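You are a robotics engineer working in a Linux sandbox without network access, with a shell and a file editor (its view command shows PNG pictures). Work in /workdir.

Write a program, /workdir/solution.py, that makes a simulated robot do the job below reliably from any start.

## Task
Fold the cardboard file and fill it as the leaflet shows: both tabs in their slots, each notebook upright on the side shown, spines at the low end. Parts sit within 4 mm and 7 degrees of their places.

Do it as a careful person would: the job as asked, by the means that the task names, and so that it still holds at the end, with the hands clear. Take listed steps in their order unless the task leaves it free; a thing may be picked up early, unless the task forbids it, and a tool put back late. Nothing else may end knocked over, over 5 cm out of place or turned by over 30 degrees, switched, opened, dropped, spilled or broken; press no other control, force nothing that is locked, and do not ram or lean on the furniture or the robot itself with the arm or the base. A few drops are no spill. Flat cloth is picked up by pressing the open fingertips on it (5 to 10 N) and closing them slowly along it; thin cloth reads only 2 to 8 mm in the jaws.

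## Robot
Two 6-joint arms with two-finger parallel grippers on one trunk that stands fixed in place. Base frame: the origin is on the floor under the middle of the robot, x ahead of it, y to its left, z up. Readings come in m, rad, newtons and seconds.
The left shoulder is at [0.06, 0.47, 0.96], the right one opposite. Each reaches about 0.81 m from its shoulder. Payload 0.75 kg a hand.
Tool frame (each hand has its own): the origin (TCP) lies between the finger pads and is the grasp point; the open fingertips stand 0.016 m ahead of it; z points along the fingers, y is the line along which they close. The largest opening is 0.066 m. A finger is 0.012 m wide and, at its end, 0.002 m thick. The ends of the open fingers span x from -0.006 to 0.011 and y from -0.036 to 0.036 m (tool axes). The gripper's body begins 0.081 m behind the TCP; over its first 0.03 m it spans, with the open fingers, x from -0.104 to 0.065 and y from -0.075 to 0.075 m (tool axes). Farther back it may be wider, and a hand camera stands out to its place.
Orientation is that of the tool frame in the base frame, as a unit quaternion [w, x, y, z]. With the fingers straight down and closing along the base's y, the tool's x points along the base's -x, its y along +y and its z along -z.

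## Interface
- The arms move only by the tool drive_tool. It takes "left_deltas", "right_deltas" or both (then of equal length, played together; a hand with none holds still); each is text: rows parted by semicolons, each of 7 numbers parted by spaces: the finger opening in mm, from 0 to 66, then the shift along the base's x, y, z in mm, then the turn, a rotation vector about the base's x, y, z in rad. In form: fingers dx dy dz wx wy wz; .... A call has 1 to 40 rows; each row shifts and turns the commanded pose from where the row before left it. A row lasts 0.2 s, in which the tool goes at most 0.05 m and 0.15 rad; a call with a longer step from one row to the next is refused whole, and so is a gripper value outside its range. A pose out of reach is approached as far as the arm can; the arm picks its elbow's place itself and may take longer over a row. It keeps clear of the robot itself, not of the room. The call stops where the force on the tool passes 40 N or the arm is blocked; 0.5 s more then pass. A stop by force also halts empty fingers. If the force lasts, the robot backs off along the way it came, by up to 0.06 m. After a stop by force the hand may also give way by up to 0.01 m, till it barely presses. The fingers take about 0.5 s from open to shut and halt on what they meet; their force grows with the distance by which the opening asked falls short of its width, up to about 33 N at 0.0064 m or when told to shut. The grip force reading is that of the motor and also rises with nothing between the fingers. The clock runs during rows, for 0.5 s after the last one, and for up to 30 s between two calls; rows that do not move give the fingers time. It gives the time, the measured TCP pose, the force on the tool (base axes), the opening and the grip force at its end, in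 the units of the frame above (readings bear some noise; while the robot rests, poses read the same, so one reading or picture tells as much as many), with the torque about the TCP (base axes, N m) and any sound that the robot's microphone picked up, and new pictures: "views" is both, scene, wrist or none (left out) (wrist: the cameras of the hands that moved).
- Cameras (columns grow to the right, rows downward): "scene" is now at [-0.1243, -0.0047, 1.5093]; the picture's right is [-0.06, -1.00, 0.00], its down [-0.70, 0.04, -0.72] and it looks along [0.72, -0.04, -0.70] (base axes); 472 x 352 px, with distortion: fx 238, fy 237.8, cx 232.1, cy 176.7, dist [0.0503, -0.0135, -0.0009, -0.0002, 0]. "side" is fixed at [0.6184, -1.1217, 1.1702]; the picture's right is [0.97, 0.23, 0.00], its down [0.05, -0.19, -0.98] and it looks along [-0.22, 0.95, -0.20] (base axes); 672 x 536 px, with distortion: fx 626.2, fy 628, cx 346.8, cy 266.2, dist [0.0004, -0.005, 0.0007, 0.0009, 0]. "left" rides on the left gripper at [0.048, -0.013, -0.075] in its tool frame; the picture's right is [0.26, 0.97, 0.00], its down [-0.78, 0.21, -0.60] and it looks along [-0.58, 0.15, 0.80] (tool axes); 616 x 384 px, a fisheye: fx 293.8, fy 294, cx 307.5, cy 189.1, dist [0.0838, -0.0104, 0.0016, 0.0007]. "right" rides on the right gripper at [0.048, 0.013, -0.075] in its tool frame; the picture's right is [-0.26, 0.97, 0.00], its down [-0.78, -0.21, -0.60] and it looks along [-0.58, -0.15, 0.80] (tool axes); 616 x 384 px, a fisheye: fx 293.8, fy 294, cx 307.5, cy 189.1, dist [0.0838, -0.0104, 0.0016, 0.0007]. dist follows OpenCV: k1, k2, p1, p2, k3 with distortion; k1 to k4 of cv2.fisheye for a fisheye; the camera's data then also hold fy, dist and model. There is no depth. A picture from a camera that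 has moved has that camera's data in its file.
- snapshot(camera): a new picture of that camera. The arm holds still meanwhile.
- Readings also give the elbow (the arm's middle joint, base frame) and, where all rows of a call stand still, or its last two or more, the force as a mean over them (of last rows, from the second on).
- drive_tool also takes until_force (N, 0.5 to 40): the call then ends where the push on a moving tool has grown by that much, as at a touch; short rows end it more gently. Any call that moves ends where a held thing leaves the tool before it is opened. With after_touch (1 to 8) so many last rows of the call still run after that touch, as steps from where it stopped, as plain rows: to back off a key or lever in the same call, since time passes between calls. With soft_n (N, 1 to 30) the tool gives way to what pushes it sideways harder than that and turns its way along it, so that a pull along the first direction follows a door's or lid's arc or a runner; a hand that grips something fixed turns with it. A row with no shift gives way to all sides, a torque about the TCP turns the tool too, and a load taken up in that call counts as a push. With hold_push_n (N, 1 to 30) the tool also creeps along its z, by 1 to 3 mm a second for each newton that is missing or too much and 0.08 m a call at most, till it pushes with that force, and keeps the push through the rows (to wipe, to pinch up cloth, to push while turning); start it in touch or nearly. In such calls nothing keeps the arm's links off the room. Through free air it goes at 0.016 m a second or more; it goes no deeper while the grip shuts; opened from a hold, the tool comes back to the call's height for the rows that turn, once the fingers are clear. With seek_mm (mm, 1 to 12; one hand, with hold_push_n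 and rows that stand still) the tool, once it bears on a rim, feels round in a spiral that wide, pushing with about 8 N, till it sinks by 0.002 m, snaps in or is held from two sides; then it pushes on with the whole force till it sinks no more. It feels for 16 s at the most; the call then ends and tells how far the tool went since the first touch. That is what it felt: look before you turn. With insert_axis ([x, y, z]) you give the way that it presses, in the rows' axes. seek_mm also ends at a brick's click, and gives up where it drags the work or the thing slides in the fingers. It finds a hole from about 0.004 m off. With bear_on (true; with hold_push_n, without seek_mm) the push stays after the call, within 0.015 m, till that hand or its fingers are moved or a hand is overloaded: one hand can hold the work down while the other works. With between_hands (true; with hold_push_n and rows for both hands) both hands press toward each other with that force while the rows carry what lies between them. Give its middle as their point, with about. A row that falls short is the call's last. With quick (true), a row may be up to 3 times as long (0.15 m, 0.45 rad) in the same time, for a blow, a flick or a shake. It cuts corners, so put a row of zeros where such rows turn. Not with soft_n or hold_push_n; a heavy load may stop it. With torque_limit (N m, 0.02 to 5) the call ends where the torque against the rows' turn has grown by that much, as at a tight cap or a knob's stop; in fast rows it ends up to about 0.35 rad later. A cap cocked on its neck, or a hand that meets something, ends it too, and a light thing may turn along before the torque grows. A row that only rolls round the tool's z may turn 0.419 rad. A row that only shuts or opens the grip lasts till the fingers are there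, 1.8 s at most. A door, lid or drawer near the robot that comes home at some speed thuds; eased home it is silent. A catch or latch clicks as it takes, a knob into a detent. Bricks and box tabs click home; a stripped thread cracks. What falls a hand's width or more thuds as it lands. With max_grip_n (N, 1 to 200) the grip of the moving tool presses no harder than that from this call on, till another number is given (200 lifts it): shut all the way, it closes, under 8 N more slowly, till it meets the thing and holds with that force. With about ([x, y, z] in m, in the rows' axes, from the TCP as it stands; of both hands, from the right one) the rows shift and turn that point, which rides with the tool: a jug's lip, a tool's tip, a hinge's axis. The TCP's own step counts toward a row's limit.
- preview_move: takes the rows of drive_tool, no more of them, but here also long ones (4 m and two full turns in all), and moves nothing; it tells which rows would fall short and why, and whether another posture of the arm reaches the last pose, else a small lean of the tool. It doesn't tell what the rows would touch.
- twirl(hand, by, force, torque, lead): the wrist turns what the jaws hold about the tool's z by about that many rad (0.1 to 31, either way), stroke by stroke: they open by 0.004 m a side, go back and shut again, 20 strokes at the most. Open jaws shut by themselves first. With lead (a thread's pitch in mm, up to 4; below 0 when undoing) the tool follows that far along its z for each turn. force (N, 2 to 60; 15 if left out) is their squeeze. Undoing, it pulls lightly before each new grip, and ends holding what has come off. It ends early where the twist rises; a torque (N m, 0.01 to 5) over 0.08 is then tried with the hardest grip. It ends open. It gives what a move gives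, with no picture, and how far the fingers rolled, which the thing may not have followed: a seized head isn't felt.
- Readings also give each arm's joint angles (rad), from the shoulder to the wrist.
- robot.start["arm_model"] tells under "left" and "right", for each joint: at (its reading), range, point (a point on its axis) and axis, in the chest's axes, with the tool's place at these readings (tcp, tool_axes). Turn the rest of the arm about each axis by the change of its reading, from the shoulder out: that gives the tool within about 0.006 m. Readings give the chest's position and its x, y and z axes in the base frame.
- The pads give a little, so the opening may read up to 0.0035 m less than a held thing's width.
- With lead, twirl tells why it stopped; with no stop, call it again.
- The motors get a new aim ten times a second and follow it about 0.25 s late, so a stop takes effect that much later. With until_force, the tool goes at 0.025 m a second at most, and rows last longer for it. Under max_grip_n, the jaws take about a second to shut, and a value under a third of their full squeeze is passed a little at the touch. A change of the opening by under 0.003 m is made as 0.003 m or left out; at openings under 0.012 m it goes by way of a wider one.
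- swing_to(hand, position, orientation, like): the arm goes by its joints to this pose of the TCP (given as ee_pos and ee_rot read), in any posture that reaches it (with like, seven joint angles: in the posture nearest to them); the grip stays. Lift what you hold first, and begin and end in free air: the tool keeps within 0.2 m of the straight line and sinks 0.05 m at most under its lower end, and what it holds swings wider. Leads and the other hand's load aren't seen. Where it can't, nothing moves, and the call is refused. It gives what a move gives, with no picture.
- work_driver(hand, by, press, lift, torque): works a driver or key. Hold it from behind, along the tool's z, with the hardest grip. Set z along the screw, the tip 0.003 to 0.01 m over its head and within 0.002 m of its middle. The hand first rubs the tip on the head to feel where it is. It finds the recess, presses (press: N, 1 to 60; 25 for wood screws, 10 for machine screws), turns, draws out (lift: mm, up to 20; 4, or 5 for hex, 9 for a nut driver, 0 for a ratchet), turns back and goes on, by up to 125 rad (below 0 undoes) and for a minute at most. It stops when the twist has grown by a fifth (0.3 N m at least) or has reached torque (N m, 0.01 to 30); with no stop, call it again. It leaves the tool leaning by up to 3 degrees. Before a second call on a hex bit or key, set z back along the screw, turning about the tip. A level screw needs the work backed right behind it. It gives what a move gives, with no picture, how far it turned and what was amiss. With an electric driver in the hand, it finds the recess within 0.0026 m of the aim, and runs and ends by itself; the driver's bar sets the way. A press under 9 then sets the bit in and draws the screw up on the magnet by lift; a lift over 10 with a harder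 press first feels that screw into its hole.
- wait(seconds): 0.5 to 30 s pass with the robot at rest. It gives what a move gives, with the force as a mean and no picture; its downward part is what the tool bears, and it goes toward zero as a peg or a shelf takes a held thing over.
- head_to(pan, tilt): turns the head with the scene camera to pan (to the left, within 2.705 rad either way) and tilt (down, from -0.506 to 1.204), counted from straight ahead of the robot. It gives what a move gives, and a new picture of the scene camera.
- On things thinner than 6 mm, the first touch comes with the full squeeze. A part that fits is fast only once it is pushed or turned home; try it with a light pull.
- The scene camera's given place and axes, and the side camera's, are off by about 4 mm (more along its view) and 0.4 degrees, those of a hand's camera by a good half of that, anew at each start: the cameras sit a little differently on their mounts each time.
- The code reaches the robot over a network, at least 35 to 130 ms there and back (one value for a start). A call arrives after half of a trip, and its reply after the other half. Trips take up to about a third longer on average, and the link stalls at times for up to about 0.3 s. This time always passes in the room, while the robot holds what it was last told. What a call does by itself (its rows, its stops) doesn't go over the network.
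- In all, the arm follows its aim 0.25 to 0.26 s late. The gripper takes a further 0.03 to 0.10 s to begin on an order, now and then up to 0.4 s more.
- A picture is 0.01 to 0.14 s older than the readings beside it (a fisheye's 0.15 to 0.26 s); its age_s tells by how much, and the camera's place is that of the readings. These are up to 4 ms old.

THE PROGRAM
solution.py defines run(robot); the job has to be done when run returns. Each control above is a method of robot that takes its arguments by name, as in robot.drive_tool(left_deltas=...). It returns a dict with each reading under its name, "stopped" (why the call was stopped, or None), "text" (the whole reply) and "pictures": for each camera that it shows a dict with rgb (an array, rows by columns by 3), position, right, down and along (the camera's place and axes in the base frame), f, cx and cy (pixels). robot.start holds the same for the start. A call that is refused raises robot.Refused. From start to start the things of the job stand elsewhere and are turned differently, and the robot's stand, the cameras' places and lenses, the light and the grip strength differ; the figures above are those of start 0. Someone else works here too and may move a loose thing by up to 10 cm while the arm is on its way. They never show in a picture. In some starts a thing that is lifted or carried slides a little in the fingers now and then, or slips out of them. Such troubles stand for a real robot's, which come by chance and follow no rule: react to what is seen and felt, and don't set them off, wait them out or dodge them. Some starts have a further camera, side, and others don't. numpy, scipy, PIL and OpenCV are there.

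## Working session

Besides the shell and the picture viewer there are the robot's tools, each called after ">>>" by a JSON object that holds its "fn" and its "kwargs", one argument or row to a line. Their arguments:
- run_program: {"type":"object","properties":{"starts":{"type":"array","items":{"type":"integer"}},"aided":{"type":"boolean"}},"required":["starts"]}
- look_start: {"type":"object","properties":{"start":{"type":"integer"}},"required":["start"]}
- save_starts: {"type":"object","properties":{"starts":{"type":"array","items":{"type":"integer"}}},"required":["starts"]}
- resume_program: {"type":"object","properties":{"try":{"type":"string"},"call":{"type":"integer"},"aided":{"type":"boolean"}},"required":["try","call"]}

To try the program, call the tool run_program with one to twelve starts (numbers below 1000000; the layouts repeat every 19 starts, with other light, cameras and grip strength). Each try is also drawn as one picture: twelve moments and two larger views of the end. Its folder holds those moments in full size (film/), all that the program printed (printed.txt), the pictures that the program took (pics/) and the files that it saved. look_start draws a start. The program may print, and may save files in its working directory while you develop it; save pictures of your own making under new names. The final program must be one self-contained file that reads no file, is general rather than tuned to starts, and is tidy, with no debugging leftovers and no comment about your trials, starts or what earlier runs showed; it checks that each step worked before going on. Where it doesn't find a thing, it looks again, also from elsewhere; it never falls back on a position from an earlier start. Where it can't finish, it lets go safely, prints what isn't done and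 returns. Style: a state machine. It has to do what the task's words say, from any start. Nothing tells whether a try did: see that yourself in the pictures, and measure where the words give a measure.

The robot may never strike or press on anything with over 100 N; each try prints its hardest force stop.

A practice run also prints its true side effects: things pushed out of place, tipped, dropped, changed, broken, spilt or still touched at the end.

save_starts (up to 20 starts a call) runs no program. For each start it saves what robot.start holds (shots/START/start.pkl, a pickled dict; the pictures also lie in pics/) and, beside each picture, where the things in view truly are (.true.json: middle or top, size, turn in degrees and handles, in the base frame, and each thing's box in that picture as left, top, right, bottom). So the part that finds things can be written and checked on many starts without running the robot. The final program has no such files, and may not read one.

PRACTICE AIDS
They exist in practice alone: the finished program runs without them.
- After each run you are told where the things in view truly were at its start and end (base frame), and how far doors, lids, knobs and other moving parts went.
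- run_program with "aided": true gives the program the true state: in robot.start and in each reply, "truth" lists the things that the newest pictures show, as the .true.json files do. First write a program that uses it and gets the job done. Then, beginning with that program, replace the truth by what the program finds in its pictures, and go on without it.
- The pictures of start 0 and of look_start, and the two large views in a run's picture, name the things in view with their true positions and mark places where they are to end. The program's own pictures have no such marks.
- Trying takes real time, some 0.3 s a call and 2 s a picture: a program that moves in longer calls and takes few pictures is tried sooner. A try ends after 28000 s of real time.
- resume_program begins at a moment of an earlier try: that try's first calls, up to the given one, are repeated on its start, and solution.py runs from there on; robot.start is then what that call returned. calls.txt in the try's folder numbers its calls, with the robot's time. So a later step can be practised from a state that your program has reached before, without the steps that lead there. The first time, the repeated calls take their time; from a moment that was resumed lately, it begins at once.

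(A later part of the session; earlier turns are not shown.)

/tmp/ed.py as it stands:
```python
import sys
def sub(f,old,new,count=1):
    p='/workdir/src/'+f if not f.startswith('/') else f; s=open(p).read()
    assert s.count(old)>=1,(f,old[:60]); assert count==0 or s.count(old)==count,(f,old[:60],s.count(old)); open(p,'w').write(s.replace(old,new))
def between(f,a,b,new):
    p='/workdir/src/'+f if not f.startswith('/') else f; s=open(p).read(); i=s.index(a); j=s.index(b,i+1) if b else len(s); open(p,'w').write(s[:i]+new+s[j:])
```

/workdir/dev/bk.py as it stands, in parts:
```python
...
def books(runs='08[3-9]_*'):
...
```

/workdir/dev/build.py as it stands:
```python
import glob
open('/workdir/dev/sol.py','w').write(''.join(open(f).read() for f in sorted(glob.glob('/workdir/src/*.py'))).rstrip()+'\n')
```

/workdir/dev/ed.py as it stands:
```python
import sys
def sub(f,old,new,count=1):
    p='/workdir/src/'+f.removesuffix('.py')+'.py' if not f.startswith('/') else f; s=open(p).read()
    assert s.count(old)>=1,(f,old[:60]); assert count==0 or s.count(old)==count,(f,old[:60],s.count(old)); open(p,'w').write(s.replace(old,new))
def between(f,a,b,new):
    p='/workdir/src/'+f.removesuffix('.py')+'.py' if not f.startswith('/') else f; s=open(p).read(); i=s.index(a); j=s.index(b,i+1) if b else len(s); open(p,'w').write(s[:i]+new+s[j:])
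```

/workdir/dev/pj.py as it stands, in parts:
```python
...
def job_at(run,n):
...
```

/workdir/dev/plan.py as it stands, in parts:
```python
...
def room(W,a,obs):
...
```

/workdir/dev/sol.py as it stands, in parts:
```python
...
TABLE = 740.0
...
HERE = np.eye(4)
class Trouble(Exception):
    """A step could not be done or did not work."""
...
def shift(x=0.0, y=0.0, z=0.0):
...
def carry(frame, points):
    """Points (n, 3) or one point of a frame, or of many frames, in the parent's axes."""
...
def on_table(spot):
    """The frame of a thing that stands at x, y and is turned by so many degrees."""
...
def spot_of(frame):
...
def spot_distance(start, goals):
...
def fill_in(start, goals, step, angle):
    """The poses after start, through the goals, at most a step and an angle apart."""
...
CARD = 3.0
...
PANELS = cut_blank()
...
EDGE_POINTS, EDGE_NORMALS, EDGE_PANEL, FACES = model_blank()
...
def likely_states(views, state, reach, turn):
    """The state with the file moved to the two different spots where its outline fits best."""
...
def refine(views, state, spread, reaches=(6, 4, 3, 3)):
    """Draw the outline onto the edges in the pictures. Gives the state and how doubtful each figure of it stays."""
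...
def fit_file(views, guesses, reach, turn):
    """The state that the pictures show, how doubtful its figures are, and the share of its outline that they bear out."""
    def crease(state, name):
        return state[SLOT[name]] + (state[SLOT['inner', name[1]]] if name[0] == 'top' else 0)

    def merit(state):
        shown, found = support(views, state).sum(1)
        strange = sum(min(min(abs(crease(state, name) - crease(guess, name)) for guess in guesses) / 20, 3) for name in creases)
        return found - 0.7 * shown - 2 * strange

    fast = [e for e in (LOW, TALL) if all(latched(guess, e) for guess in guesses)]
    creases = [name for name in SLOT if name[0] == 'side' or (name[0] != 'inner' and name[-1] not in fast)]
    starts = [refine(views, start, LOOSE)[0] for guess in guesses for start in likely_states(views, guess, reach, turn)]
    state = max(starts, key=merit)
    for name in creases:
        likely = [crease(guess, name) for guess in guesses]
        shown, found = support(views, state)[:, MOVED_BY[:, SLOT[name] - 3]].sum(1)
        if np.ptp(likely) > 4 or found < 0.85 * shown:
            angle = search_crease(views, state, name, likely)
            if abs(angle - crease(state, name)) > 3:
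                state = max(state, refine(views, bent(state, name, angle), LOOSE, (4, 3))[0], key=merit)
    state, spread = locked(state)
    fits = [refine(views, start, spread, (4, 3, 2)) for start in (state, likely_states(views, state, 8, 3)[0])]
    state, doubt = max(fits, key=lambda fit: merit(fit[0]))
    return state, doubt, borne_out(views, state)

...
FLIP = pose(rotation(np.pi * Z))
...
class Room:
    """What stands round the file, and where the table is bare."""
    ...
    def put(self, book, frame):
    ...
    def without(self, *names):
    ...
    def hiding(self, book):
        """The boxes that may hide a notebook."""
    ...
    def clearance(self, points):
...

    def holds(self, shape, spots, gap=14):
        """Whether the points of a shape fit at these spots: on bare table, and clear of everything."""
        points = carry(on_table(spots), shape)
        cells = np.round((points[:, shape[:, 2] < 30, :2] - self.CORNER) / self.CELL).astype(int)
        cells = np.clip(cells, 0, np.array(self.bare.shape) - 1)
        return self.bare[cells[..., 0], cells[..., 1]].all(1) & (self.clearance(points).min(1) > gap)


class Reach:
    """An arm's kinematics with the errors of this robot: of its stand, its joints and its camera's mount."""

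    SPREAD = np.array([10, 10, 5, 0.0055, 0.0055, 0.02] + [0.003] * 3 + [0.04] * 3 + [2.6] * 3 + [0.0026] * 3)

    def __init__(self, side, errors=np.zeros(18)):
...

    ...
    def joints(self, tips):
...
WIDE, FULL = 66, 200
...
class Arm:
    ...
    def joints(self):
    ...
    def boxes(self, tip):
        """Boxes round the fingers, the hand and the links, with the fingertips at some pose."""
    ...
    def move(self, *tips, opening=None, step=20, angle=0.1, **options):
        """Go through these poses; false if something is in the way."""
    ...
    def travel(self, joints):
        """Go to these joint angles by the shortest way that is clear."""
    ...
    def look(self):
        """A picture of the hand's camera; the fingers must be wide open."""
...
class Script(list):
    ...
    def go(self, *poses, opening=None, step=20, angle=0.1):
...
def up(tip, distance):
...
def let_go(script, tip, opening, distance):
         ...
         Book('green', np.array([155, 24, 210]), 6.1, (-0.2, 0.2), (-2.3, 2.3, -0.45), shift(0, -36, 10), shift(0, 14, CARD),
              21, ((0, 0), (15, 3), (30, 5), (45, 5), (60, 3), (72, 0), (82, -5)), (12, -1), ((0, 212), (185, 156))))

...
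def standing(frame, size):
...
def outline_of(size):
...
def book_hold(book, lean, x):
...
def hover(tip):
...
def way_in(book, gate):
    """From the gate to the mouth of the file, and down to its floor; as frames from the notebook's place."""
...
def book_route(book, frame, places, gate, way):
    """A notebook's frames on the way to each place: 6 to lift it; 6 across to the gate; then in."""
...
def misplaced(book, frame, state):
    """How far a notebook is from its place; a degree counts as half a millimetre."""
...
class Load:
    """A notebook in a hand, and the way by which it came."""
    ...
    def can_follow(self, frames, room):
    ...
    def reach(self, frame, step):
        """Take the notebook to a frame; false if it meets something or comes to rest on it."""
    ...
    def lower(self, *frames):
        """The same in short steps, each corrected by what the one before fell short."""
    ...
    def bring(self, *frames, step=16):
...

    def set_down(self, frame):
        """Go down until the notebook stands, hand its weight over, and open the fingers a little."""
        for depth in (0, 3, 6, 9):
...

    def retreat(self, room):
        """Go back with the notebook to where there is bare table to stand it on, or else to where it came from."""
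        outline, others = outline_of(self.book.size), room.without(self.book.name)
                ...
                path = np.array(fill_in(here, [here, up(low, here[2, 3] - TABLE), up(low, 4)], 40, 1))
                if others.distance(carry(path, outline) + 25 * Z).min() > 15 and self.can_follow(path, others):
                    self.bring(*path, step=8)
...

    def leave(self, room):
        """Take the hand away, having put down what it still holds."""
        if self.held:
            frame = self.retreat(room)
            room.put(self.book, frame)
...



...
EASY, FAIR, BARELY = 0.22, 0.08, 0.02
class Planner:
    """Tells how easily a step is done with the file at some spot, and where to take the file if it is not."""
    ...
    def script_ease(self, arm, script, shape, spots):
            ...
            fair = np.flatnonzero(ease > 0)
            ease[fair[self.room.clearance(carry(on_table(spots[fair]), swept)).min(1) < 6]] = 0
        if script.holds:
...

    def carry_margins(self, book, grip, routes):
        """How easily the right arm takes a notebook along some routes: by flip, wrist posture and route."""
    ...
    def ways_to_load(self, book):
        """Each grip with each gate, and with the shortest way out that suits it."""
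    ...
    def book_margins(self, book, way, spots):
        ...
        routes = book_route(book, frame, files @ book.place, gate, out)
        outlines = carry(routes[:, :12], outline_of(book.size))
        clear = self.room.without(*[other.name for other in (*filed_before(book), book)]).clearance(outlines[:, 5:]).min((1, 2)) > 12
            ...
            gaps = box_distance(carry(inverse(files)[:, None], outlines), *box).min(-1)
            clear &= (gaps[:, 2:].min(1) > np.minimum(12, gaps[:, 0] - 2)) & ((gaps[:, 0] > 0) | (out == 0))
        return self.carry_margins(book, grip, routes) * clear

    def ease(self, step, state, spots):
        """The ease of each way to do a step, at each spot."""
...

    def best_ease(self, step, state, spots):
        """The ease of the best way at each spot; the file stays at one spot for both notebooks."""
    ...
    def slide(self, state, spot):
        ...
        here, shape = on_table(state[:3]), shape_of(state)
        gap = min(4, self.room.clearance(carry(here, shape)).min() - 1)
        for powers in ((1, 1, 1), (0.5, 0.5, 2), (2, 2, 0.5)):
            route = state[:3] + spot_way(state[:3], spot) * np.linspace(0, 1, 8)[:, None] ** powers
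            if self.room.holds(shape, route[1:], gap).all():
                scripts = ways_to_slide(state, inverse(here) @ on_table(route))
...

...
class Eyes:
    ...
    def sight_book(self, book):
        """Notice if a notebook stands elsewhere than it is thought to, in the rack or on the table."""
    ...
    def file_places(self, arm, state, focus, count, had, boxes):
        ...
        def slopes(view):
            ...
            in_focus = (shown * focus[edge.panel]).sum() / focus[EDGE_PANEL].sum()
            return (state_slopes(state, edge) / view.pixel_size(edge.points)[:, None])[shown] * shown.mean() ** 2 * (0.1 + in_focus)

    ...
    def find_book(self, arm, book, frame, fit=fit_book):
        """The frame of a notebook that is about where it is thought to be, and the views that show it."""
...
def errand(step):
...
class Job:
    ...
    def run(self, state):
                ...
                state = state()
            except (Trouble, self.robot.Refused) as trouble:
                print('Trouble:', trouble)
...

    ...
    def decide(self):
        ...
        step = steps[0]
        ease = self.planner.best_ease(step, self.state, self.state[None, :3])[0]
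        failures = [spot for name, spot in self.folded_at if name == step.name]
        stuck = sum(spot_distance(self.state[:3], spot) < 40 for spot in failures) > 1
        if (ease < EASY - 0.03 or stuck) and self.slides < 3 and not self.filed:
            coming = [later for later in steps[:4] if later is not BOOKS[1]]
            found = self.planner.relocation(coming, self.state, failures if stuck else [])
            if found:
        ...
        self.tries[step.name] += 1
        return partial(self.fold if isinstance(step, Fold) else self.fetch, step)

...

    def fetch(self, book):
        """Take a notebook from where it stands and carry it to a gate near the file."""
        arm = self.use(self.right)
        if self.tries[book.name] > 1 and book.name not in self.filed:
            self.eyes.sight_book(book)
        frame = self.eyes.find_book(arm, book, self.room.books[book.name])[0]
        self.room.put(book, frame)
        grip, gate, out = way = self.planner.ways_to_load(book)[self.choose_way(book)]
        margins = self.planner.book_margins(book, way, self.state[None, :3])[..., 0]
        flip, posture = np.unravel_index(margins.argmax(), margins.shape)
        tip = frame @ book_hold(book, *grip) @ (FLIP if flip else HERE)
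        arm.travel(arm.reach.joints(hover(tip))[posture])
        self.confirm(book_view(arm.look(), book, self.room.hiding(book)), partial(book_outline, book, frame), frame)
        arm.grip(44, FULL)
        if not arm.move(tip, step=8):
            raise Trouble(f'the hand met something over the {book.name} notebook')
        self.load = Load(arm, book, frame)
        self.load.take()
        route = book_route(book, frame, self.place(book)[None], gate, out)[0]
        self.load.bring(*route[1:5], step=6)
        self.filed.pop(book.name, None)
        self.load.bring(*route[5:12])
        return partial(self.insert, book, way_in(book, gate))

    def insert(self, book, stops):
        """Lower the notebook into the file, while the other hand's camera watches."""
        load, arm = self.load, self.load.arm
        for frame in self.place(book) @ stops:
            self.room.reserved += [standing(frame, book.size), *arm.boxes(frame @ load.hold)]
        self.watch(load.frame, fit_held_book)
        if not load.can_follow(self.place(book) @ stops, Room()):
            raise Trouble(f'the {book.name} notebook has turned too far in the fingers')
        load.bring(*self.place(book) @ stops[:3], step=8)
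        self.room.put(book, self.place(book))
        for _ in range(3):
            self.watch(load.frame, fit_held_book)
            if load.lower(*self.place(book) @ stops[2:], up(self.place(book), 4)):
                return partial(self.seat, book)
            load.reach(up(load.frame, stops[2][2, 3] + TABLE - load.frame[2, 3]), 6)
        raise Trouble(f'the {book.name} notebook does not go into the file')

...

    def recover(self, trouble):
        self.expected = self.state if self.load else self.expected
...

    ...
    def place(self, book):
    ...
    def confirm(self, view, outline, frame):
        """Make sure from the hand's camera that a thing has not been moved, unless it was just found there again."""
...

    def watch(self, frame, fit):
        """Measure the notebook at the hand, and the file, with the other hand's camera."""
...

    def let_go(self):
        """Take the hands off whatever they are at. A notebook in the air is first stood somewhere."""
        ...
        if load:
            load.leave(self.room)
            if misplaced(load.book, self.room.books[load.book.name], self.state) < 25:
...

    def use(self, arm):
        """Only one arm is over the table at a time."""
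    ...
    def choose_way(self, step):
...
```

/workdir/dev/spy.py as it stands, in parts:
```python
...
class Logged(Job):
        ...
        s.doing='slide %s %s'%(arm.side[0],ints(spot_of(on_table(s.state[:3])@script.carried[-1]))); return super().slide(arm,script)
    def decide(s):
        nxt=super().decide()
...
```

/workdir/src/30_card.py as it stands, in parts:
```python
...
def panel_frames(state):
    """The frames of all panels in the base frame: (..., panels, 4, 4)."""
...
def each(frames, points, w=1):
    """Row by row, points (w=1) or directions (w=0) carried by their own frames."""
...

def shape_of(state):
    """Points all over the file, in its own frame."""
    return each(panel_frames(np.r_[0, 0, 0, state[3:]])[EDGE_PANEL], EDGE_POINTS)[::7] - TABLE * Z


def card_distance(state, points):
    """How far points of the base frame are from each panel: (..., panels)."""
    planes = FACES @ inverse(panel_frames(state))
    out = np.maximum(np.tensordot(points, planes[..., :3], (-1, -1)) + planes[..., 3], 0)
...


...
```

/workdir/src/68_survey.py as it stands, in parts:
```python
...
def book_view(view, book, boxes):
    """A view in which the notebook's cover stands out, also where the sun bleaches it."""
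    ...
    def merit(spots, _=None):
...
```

```bash
cd /workdir && cat > dev/x1.py <<'E'
from pj import *
j=job_at('094_248',960); P=j.planner; st=j.state; O,G=BOOKS
j.room.put(O,j.place(O)); j.room.put(G,on_table([336,-1,-30]))
print(st[:3],j.room.rack)
t=time.time(); print(P.ease(G,st,st[None,:3]).T*100,time.time()-t)
F=j.room.books['green']
for g in G.grips:
    r=book_route(G,F,j.place(G)[None],G.gates[0],0)
    print(g,[int(100*P.carry_margins(G,g,r[:,[i]*4]).max()) for i in (0,4,5,8,11,14,17)])
for y in range(-80,200,40):
    row=[]
    for x in range(300,560,40):
        j.room.put(G,on_table([x,y,-30])); row.append(int(100*P.ease(G,st,st[None,:3]).max()))
    print(y,row)
E
python3 dev/x1.py
```

```text
[336.  -79.3 -30.5] [ 714.  -146.    11.2]
[[0. 0. 0. 0. 0. 0. 0. 0. 0. 0. 0. 0. 0. 0.]] 0.03162527084350586
(0, 0) [-4, -4, -4, -7, -9, -4, 45]
(15, 3) [-4, -4, -4, -5, -6, -4, 48]
(30, 5) [-4, -4, -4, -4, -4, -4, 49]
(45, 5) [-4, -4, -4, -4, -4, -4, 47]
(60, 3) [-5, -4, -9, -4, -4, 22, 42]
(72, 0) [-10, -7, -12, -4, -4, 24, 36]
(82, -5) [-15, -11, -11, -4, -4, 23, 30]
-80 [0, 0, 0, 0, 17, 0, 0]
-40 [0, 0, 16, 0, 0, 0, 0]
0 [0, 0, 0, 0, 0, 0, 0]
40 [0, 0, 0, 0, 0, 0, 0]
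80 [0, 0, 0, 0, 0, 0, 0]
120 [0, 0, 0, 0, 0, 0, 0]
160 [0, 0, 0, 0, 0, 0, 0]
```

```bash
cd /workdir && grep -n "0\.8" src/68_survey.py; cat > dev/edit.py <<'E'
from ed import *
sub('45_fit',"""    fits = [refine(views, start, spread, (4, 3, 2)) for start in (state, likely_states(views, state, 8, 3)[0])]
    state, doubt = max(fits, key=lambda fit: merit(fit[0]))
""","""    starts = state, likely_states(views, state, 8, 3)[0], np.r_[guesses[0][:3], state[3:]]
    fits = [refine(views, start, spread, (4, 3, 2)) for start in starts]
    state, doubt = max(fits, key=lambda fit: merit(fit[0]) - 2 * len(views) * min(spot_distance(fit[0][:3], guesses[0][:3]), 6))
""")
sub('75_eyes',"shown.mean() ** 2 * (0.1 + in_focus)","(shown.sum() / (len(shown) + 1)) ** 2 * (0.1 + in_focus)")
between('30_card','def shape_of','def card_distance','''def shape_of(state):
    """Points all over the file, in its own frame."""
    frames = panel_frames(np.r_[0, 0, 0, state[3:]])
    corners = [carry(frame, np.insert(panel.outline, 2, CARD / 2, 1)) for frame, panel in zip(frames, PANELS.values())]
    return np.vstack([*corners, each(frames[EDGE_PANEL], EDGE_POINTS)[::8]]) - TABLE * Z


''')
between('50_room','    def holds','class Reach','''    def holds(self, shape, spots, gap=20):
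        """Whether the points of a shape fit at these spots: on bare table, and clear of everything."""
        points = carry(on_table(spots), shape)
        cells = np.round((points[:, shape[:, 2] < 30, :2] - self.CORNER) / self.CELL).astype(int)
        cells = np.clip(cells, 0, np.array(self.bare.shape) - 1)
        return self.bare[cells[..., 0], cells[..., 1]].all(1) & (self.clearance(points) > gap).all(1)

    def lets_through(self, shape, route):
        """Whether a shape can be slid along some spots. A point that is near something at first has to move away."""
        start, frames = carry(on_table(route[0]), shape), np.array(fill_in(on_table(route[0]), on_table(route[1:]), 20, 0.06))
        gaps = np.minimum(self.clearance(start) - 2 + 0.15 * np.linalg.norm(carry(frames, shape) - start, axis=-1), 15)
        fits = self.holds(shape, spot_of(frames), gaps)
        return fits[len(fits) // 7:].all() and (self.clearance(carry(frames, shape)) > gaps).all()


''')
sub('70_plan',"""        gap = min(4, self.room.clearance(carry(here, shape)).min() - 1)
""","")
sub('70_plan',"self.room.holds(shape, route[1:], gap).all()","self.room.lets_through(shape, route)")
sub('70_plan',"swept)).min(1) < 6]] = 0","swept)).min(1) < 10]] = 0")
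sub('65_books',"(12, -1)","(12, -3)")
sub('65_books',"""    def set_down(self, frame):""","""    def shift_to(self, frame):
        \"\"\"Lift the notebook a little, and bring it down to just over a frame nearby.\"\"\"
        self.reach(up(self.frame, 14), 3)
        self.lower(*[up(frame, height) for height in (14, 9, 4)])

    def set_down(self, frame):""")
sub('65_books',"""    def retreat(self, room):
        \"\"\"Go back with the notebook to where there is bare table to stand it on, or else to where it came from.\"\"\"""","""    def retreat(self, room, suits):
        \"\"\"Go back with the notebook to a bare spot that suits it, or else to where it came from.\"\"\"""")
sub('65_books',"and self.can_follow(path, others):","and self.can_follow(path, others) and suits(low):")
sub('65_books',"def leave(self, room):","def leave(self, room, suits):")
sub('65_books',"self.retreat(room)","self.retreat(room, suits)")
sub('70_plan',"""        outlines = carry(routes[:, :12], outline_of(book.size))""","""        outlines = carry(routes[:, :12], outline_of(book.size))""")
sub('70_plan',"""            clear &= (gaps[:, 2:].min(1) > np.minimum(12, gaps[:, 0] - 2)) & ((gaps[:, 0] > 0) | (out == 0))""","""            clear &= gaps[:, 2:].min(1) > np.clip(gaps[:, 0] - 2, 0, 12)""")
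sub('70_plan',"""    def ease(self, step""","""    def can_fetch(self, book, state, frame):
        \"\"\"Whether a notebook could be brought to the file if it stood at some frame.\"\"\"
        room = self.room.without(book.name)
        room.books = {**room.books}
        room.put(book, frame)
        return Planner(room, self.left, self.right).ease(book, state, state[None, :3]).max() > FAIR

    def ease(self, step""")
between('80_job','    def fetch','    def recover','''    def fetch(self, book):
        """Take a notebook from where it stands and carry it to a gate near the file."""
        if self.tries[book.name] > 1:
            self.use(self.right)
            self.eyes.sight_book(book)
        frame = self.look_at(book)
        grip, gate, out = way = self.planner.ways_to_load(book)[self.choose_way(book)]
        self.take(book, grip, self.planner.book_margins(book, way, self.state[None, :3]))
        route = book_route(book, frame, self.place(book)[None], gate, out)[0]
        self.load.bring(*route[1:5], step=6)
        self.load.bring(*route[5:12])
        return partial(self.insert, book, way_in(book, gate))

    def insert(self, book, stops):
        """Lower the notebook into the file, while the other hand's camera watches."""
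        load = self.load
        self.reserve(self.place(book) @ stops)
        self.watch(load.frame, fit_held_book)
        if not load.can_follow(self.place(book) @ stops, Room()):
            raise Trouble(f'the {book.name} notebook has turned too far in the fingers')
        load.bring(*self.place(book) @ stops[:3], step=8)
        self.room.put(book, self.place(book))
        for aside in (0, -2, 2, -4):
            self.watch(load.frame, fit_held_book)
            if load.lower(*self.place(book) @ shift(y=aside) @ stops[2:], up(self.place(book), 4)):
                return partial(self.seat, book)
            load.reach(up(load.frame, stops[2][2, 3] + TABLE - load.frame[2, 3]), 6)
        raise Trouble(f'the {book.name} notebook does not go into the file')

    def adjust(self, book):
        """Take hold of a notebook that stands in the file but not in its place, and shift it there."""
        frame, place = self.look_at(book), self.place(book)
        route = np.array([frame, up(frame, 14), up(place, 14), place])
        margins = [self.planner.carry_margins(book, grip, route[None]) for grip in book.grips]
        best = int(np.argmax([min(each_one.max(), 0.3) for each_one in margins]))
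        if margins[best].max() < BARELY:
            raise Trouble(f'no room to {errand(book)}')
        self.take(book, book.grips[best], margins[best])
        self.reserve(route)
        self.load.shift_to(place)
        return partial(self.seat, book)

    def seat(self, book):
        """Stand the notebook on the file's floor, and shift it until it is seen to be in its place."""
        load = self.load
        for corrections in range(5):
            load.set_down(self.place(book))
            self.watch(self.place(book), fit_book)
            if corrections == 4 or misplaced(book, load.frame, self.state) < 1.8 + 0.2 * corrections:
                break
            load.take()
            load.shift_to(self.place(book))
        self.let_go()
        return self.inspect

''')
sub('80_job',"""        return partial(self.fold if isinstance(step, Fold) else self.fetch, step)""","""        return partial(self.fold if isinstance(step, Fold) else self.adjust if step.name in self.filed else self.fetch, step)""")
sub('80_job',"""        ease = self.planner.best_ease(step, self.state, self.state[None, :3])[0]
        failures = [spot for name, spot in self.folded_at if name == step.name]
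        stuck = sum(spot_distance(self.state[:3], spot) < 40 for spot in failures) > 1
        if (ease < EASY - 0.03 or stuck) and self.slides < 3 and not self.filed:
""","""        failures = [spot for name, spot in self.folded_at if name == step.name]
        stuck = sum(spot_distance(self.state[:3], spot) < 40 for spot in failures) > 1
        movable = self.slides < 3 and not self.filed
        if movable and (stuck or self.planner.best_ease(step, self.state, self.state[None, :3])[0] < EASY - 0.03):
""")
sub('80_job',"""    def watch(self, frame, fit):""","""    def look_at(self, book):
        \"\"\"Measure a standing notebook with the camera of the hand that is to take it.\"\"\"
        self.room.put(book, self.eyes.find_book(self.use(self.right), book, self.room.books[book.name])[0])
        return self.room.books[book.name]

    def take(self, book, grip, margins):
        \"\"\"Grip a standing notebook, with the hand turned and the wrist bent in the way that has the widest margin.\"\"\"
        arm, frame = self.right, self.room.books[book.name]
        flip, posture, _ = np.unravel_index(margins.argmax(), margins.shape)
        tip = frame @ book_hold(book, *grip) @ (FLIP if flip else HERE)
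        arm.travel(arm.reach.joints(hover(tip))[posture])
        self.confirm(book_view(arm.look(), book, self.room.hiding(book)), partial(book_outline, book, frame), frame)
        arm.grip(44, FULL)
        if not arm.move(tip, step=8):
            raise Trouble(f'the hand met something over the {book.name} notebook')
        self.load = Load(arm, book, frame)
        self.load.take()

    def reserve(self, frames):
        \"\"\"Keep the watching arm out of the way that the notebook in the hand is to go.\"\"\"
        load = self.load
        self.room.reserved = [box for frame in frames for box in (standing(frame, load.book.size), *load.arm.boxes(frame @ load.hold))]

    def watch(self, frame, fit):""")
sub('80_job',"load.leave(self.room)","load.leave(self.room, partial(self.planner.can_fetch, load.book, self.state))")
sub('80_job',"except (Trouble, self.robot.Refused) as trouble:","except (Trouble, self.robot.Refused, np.linalg.LinAlgError) as trouble:")
E
python3 dev/edit.py && python3 dev/build.py; cat src/68_survey.py | sed -n '/^def book_outline/,$p'; cat dev/h1.py
```

```text
21:    frame = frame @ shift(0.8)
def book_outline(book, frame, eye):
    """The edges of the cover against the pages, the elastic and what lies behind, and of the elastic on the pages."""
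    x, y, z = book.size * (0.5, 0.5, 1)
    frame = frame @ shift(0.8)
    seen_from = carry(inverse(frame), eye)
    s, pages, elastic = np.sign(seen_from[1]), y - 2, ((x - 27.3, X), (x - 20.1, -X))
    sight = unit((seen_from[0] + x, seen_from[1], 0))
    round_spine = s * np.array([-sight[1], sight[0], 0])
    spine = np.array([4 - x, np.copysign(y - 4, round_spine[1]), 0]) + 4 * round_spine
    borders = ((7 - x, x - 27), (x - 20, x - 1))
    lines = [(spine, spine + z * Z, round_spine), *[((a, s * pages, z), (b, s * pages, z), Z - s * Y) for a, b in borders]]
    if seen_from[2] > z + 40:
        lines += [((a, -s * pages, z - 2), (b, -s * pages, z - 2), s * Y) for a, b in borders]
        lines += [((at, -pages, z - 0.5), (at, pages, z - 0.5), -out) for at, out in (*elastic, (7 - x, -X))]
    aslant = (abs(seen_from[1]) - y) / np.linalg.norm(seen_from - z / 2 * Z)
    if aslant > 0.12:
        fore = np.array([x - 1, s * (pages if seen_from[0] > x else y), 0])
        lines += [(fore, fore + z * Z, X - s * Y), ((-x, s * y, 0), (x, s * y, 0), -Z)]
    if aslant > 0.25:
        lines += [((at, s * y, 0), (at, s * y, z), out) for at, out in elastic]
    return straight_edges(lines, frame, eye, 3.5)


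def book_view(view, book, boxes):
    """A view in which the notebook's cover stands out, also where the sun bleaches it."""
    cover = view.rgb @ np.float32(book.mix) / 255
    cover += np.maximum(view.rgb.max(2) / 255 - 0.7, 0) * np.clip(6 * cover + 0.3, 0, 1)
    return view.seeing(gaussian_filter(cover, 0.6)).but(boxes=boxes)


def sight_rack(books, view, spot, reach, turn):
    """Where the rack stands, by the notebooks in it; and how much of their colour bears out that spot and the one given."""
    def merit(spots, _=None):
        frames, total = on_table(spots), 0
        for (middles, normals), own in zip(map(book_patches, books), colours):
            points = carry(frames, middles)
            areas = np.maximum((carry(pose(frames[:, :3, :3]), normals) * unit(view.eye - points)).sum(-1), 0)
            own, any_colour = (view.read(image, view.project(points)) for image in (own, sum(colours)))
            total += (areas * (own - 0.3 * (1 - any_colour))).sum(1)
        return total / 1000

    def outline(eye):
        return Contour(*map(np.concatenate, zip(*[book_outline(book, rough @ book.slot, eye) for book in books])))

    colours = [colour_of(book, view) for book in books]
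    rough = on_table(search_spots(merit, spot, reach, turn)[0])
    boxes = [standing(rough, RACK), *[standing(rough @ book.slot, book.size) for book in books]]
    best = match_outline([view.seeing(-0.4 * view.blue).but(boxes=boxes)], outline, spot_of(rough), 24, 12)[0]
    return best, *merit(np.array([best, spot]))


def fit_book(views, book, frame):
    """The frame of a notebook that stands near the one given."""
    spot, lift, middle = spot_of(frame), shift(z=frame[2, 3] - TABLE), shift(z=book.size[2] / 2)
    matched = match_outline(views, partial(book_outline, book, on_table(spot) @ lift), spot, 32, 12)[0]
    fits = [snap(views, partial(book_outline, book, start), start @ middle, freedom((6, 6, 0.3), (0.1, 0.1, 4)))
            for start in on_table(np.array([spot, matched])) @ lift]
    return max(fits, key=lambda fit: len(fit[1]))[0] @ inverse(middle)


def fit_held_book(views, book, frame):
    """The same for a notebook that may have sunk in the fingers, or turned in them."""
    grip = shift(z=book.size[2] - book.depth)
    slips = pose(origin=grid(np.arange(-20, 21, 4), np.arange(-4, 5, 4), np.arange(-20, 9, 4)))
    slips = (frame @ grip @ slips[:, None] @ hinge((0, 0, 0), Y, np.arange(-20, 21, 2))).reshape(-1, 4, 4) @ inverse(frame @ grip)
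    merit = sum(view.evidence(view.trace(book_outline, book, frame).only(slice(None, None, 2)), slips, 3.5).sum(1) for view in views)
    frame = slips[merit.argmax()] @ frame
    return snap(views, partial(book_outline, book, frame), frame @ grip, freedom((6, 3, 4), (0.5, 4, 0.7)))[0] @ inverse(grip)


def book_shown(views, book, frame):
    """The share of a notebook's outline that is there, and how firmly that places it along and across."""
    _, slopes, share = snap(views, partial(book_outline, book, frame), frame, freedom(0.01, 0.01), (3,))
    return share, (slopes[:, :2] ** 2).sum(0).min()


def find_blank(views):
    """The state of the flat blank."""
    flat = np.r_[450, 150, np.zeros(13)]
    spot = match_outline(views[:1], partial(contour, flat), flat[:3], 400, 180)[0]
    spot = refine(views, np.r_[spot, flat[3:]], RIGID, (3, 2))[0][:3]
    if borne_out(views, np.r_[spot, flat[3:]]) < 0.7:
        raise Trouble('the flat blank is not in sight')
    return np.r_[spot, flat[3:]]


def sight_leaflet(views, spot, reach, turn):
    """Where the middle of the leaflet's lower edge is, and the share of its outline that the pictures bear out."""
    def outline(spot, eye):
        corners = np.array([(-1, 0, -1), (1, 0, -1), (1, 0, 1), (-1, 0, 1)]) * LEAFLET_HALF
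        lines = [(a, b, a + b) for a, b in zip(corners, np.roll(corners, 1, 0))]
        return straight_edges(lines, on_table(spot) @ LEAFLET, eye, 8)

    views = [view.seeing(2 * view.light - 1.5 * view.warmth) for view in views]
    spot = match_outline(views, partial(outline, spot), spot, reach, turn)[0]
    frame, _, share = snap(views, partial(outline, spot), on_table(spot), freedom((15, 15, 0.1), (0.1, 0.1, 4)), (3, 2))
    return spot_of(frame), share


def map_table(room, views, state):
    """Note where the table is, and put a box round each cloth or bin that lies on it."""
    cells = Room.CORNER + Room.CELL * grid(*map(range, room.bare.shape))
    points = np.insert(cells, 2, TABLE, 1)
    blank = card_distance(state, points).min(1)
    grey, cold = blank < 25, False
    for view in views:
        pixels = view.project(points)
        at_platform = view.eye + (points - view.eye) * (view.eye[2] - TABLE - 90) / (view.eye[2] - TABLE)
        shown = view.shows(pixels) & (box_distance(at_platform, *TRUNK['platform']) > 10)
        light = view.read(view.light, pixels)
        redness, yellowness = view.read(view.redness, pixels), view.read(view.yellowness, pixels)
        dark = np.median(light[blank < 1]) - 1.1
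        grey |= shown & (abs(redness) < 0.07) & (abs(yellowness) < 0.1) & (light > dark)
        cold |= shown & (redness < -0.2) & (yellowness < 0.12)
    parts, _ = label(binary_opening(grey.reshape(room.bare.shape), iterations=2))
    table = cv2.convexHull(np.argwhere(parts == parts.flat[blank.argmin()])[:, ::-1])
    room.bare = binary_dilation(cv2.fillConvexPoly(np.zeros(parts.shape, np.uint8), table, 1), iterations=2)
    parts, count = label(binary_opening(cold.reshape(room.bare.shape) & room.bare, iterations=2))
    for i in range(count):
        middle, size, angle = cv2.minAreaRect(cells[parts.ravel() == i + 1])
        room.things['clutter', i] = on_table((*middle, angle)), np.r_[np.array(size) / 2 + 60, 60]
from ds import *
import spy
from multiprocessing import Pool
H=[]
for run in sorted(glob.glob('/workdir/runs/08[3-9]_*')+glob.glob('/workdir/runs/09*_*')):
    if not os.path.exists(run+'/data.pkl'): continue
    for i,(k,d) in enumerate(records(run)):
        if k=='W': spy.W[:]=d['W']
        if k=='hover' and 'what' in d:
            d['tag']=run[-12:].replace('start','')+':%d'%i
            if isinstance(d['what'][0],str):
                b=[x for x in BOOKS if x.name==d['what'][0]][0]; d['book']=b; d['off']=np.linalg.norm((true_book(d['truth'],b)[0]-d['what'][1])[:2,3])
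            else: d['off']=spot_distance(d['what'][0][:3],d['true'][:3])
            H.append(d)
def scores(d,move):
    v=unpack(d['view'],d['side'])
    if 'book' in d:
        b=d['book']; fr=d['what'][1]@move; v=book_view(v,b,d['boxes']); out=partial(book_outline,b,fr)
    else:
        st=d['what'][0].copy(); fr=on_table(st[:3])@move; st[:3]=spot_of(fr); out=partial(contour,st); v=v.but(boxes=[PLATFORM]); 
        if BAL: v=v.balance(st[:2])
    e=v.trace(out); R=[]
    for w,s in ((4,(0,-4,4)),(2,(0,-2,2,-4,4)),(1.5,(0,-1.5,1.5,-3,3))):
        m=v.evidence(e.only(e.outer),pose(origin=grid(s,s,[0])),w); n=np.count_nonzero(m[0]); R.append(m.sum(1).max()/max(n,1))
    R[0]=len(snap([v],out,fr,freedom((4,4,1),(0.1,0.1,1.5)),(9,6,4,3))[1])/max(8,v.shows(v.project(e.points)).sum()); R.append(snap([v],out,fr,freedom((4,4,1),(0.1,0.1,1.5)),(9,6,4,3))[2]); R.append(n)
    return R
BAL=1
def one(i):
    d=H[i]; rng=np.random.default_rng(i); R=[scores(d,HERE)]
    for _ in range(3):
        a=rng.uniform(0,7); r=rng.uniform(20,100); R.append(scores(d,on_table((r*np.cos(a),r*np.sin(a),rng.uniform(-40,40)))@shift(z=-TABLE)))
    return R
if __name__=='__main__':
    R=np.array(Pool(2).map(one,range(len(H)),1)); pickle.dump(R,open('/tmp/H.pkl','wb'))
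    for name,sel in (('book',[('book' in d) and d['off']<6 for d in H]),('file',[('book' not in d) and d['off']<6 for d in H])):
        print(name,sum(sel))
        for j in range(5): print('  true',np.round(np.percentile(R[sel,0,j],[0,2,5,10,25,50]),2).tolist(),'moved',np.round(np.percentile(R[sel,1:,j],[50,75,90,95,98,100]),2).tolist())
    print([(d['tag'],round(d['off'])) for d in H if d['off']>=6])
    print([(d['tag'],d['doing'][:14],np.round(r[0],2).tolist()) for d,r in zip(H,R) if d['off']<6 and r[0,0]<0.5])
```

```bash
cd /workdir && cat > dev/edit.py <<'E'
from ed import *
between('50_room','    def holds','class Reach','''    def supports(self, points):
        """Whether points lie over the table, or are too high to need it."""
        cells = np.clip(np.round((points[..., :2] - self.CORNER) / self.CELL).astype(int), 0, np.array(self.bare.shape) - 1)
        return self.bare[cells[..., 0], cells[..., 1]] | (points[..., 2] > TABLE + 30)

    def holds(self, shape, spots, gap=20):
        """Whether the points of a shape fit at these spots: on the table, and clear of everything."""
        points = carry(on_table(spots), shape)
        return (self.supports(points) & (self.clearance(points) > gap)).all(1)

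    def lets_through(self, shape, route):
        """Whether a shape can be slid along some spots. A point that is near something at first has to move away."""
        frames = on_table(route)
        points = carry(np.array([frames[0], *fill_in(frames[0], frames[1:], 20, 0.06)]), shape)
        gaps, gone = self.clearance(points), np.linalg.norm(points - points[0], axis=-1)
        return ((gaps > np.minimum(gaps[0] - 2 + 0.15 * gone, 15)) & (self.supports(points) | (gone < 40))).all()


''')
sub('68_survey','shift(0.8)','shift(0.5)')
sub('/workdir/dev/spy.py',"""    def decide(s):""","""    def adjust(s,book):
        s.doing='adjust '+book.name; return super().adjust(book)
    def decide(s):""")
E
python3 dev/edit.py && python3 dev/build.py; sed -i 's/for p in d\[.views.\]\[:n\]\]/for p in d["views"][:n]]/' dev/f4.py; (time python3 dev/pl3.py > /tmp/pl3.txt) 2>&1 | grep real; cat /tmp/pl3.txt | cut -c1-260
```

```text
Still running in the background as job /tmp/bash_jobs.1000/a7d98ca5b57a (pid 3757).
```

```bash
cat /tmp/pl3.txt | cut -c1-260
```

```text
0 [371 168 -71]: 1>l[420 140 -70] 5>l[440 100 -70] 7>l[380 140 -60] 11>l[300 380 -100] 13>l[400 280 -40] 16>l[360 100 -90] 22>l[300 40 140] 22:((60,-22),(0,160),np.int64(1))(0.20) 23:((82,-5),(0,212),np.int64(4))(0.15) 160s
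1 [345 136 -70]: 0>l[400 80 -70] 4>l[460 60 -70] 7>l[360 80 -60] 10>l[320 220 -70] 12>l[420 140 -30] 14>l[400 220 -60] 15>l[380 20 -110] 21>l[340 0 0] 22:((88,-14),(0,160),np.int64(1))(0.32) 23:((72,0),(0,212),np.int64(2))(0.30) 82s
2 [442 311 -102]: 7>l[340 400 -80] 12>l[460 400 -90] 16>l[380 80 -120] 21>l[380 20 10] 22:((75,-16),(0,160),np.int64(0))(0.31) 23:((72,0),(0,212),np.int64(0))(0.36) 170s
3 [371 341 -88]: 2>l[340 340 -80] 4>l[420 180 -70] 5>l[340 460 -110] 10>l[360 460 -90] 16>l[380 240 -70] 18>l[300 100 50] 20>l[320 200 60] 22>l[280 20 80] 22:((15,3),(0,160),np.int64(0))(0.41) 23:((15,3),(185,156),np.int64(0))(0.42) 162s
4 [417 309 -108]: 3>l[440 340 -100] 7>l[360 340 -90] 16>l[380 240 -70] 18>l[300 160 50] 22>l[260 40 70] 22:((15,3),(0,160),np.int64(0))(0.41) 23:((30,5),(0,212),np.int64(0))(0.51) 165s
5 [417 102 -96]: 4>l[440 460 -120] 8>l[360 420 -90] 16>l[440 -40 -60] 22>l[440 -140 0] 22:((0,0),(0,160),np.int64(0))(0.42) 23:((15,3),(185,156),np.int64(0))(0.47) 184s
6 [433 363 -109]: 7>l[340 400 -80] 12>l[460 400 -90] 16>l[400 200 -70] 18>l[400 140 90] 22>l[340 100 50] 22:((75,-16),(0,160),np.int64(0))(0.31) 23:((72,0),(0,212),np.int64(0))(0.36) 200s
7 [389 322 -79]: 4>l[380 260 -60] 5>l[360 460 -110] 10>l[380 460 -100] 16>l[380 240 -70] 18>l[300 200 90] 18>l[380 160 100] 22>l[260 40 90] 22:((15,3),(0,160),np.int64(0))(0.39) 23:((30,5),(0,212),np.int64(0))(0.53) 139s
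8 [309 165 -50]: 0>l[380 180 -80] 4>l[460 100 -80] 7>l[340 160 -80] 11>l[300 300 -100] 15>l[380 100 -100] 22>l[340 0 0] 22:((88,-14),(0,160),np.int64(0))(0.32) 23:((60,3),(0,212),np.int64(2))(0.39) 104s
9 [356 265 -73]: 1>l[440 140 -80] 7>l[340 200 -80] 11>l[340 280 -90] 14>l[360 260 -60] 15>l[380 120 -100] 19>l[360 80 100] 22:((88,-14),(0,160),np.int64(0))(0.32) 23:((82,-5),(185,156),np.int64(1))(0.32) 158s
10 [515 289 -122]: 3>l[480 280 -80] 7>l[400 280 -60] 11>l[380 400 -100] 16>l[420 60 -130] 21>l[420 60 70] 22:((88,-14),(0,160),np.int64(0))(0.30) 23:((82,-5),(185,156),np.int64(0))(0.37) 140s
11 [365 313 -109]: 3>l[360 380 -90] 4>l[400 460 -120] 4>l[340 400 -60] 4>l[400 460 -120] 4:6(0.13) 8>l[360 420 -90] 16>l[380 240 -70] 18>l[320 120 0] 18>l[380 120 90] 22>l[340 100 50] 22:((75,-16),(0,160),np.int64(0))(0.31) 23:((72,0),(0,212),np.int64(0))(0.36
12 [371 288 -107]: 4>l[440 440 -130] 8>l[360 420 -90] 16>l[380 240 -70] 18>l[360 120 80] 22>l[280 20 80] 22:((15,3),(0,160),np.int64(0))(0.41) 23:((15,3),(185,156),np.int64(0))(0.42) 213s
```

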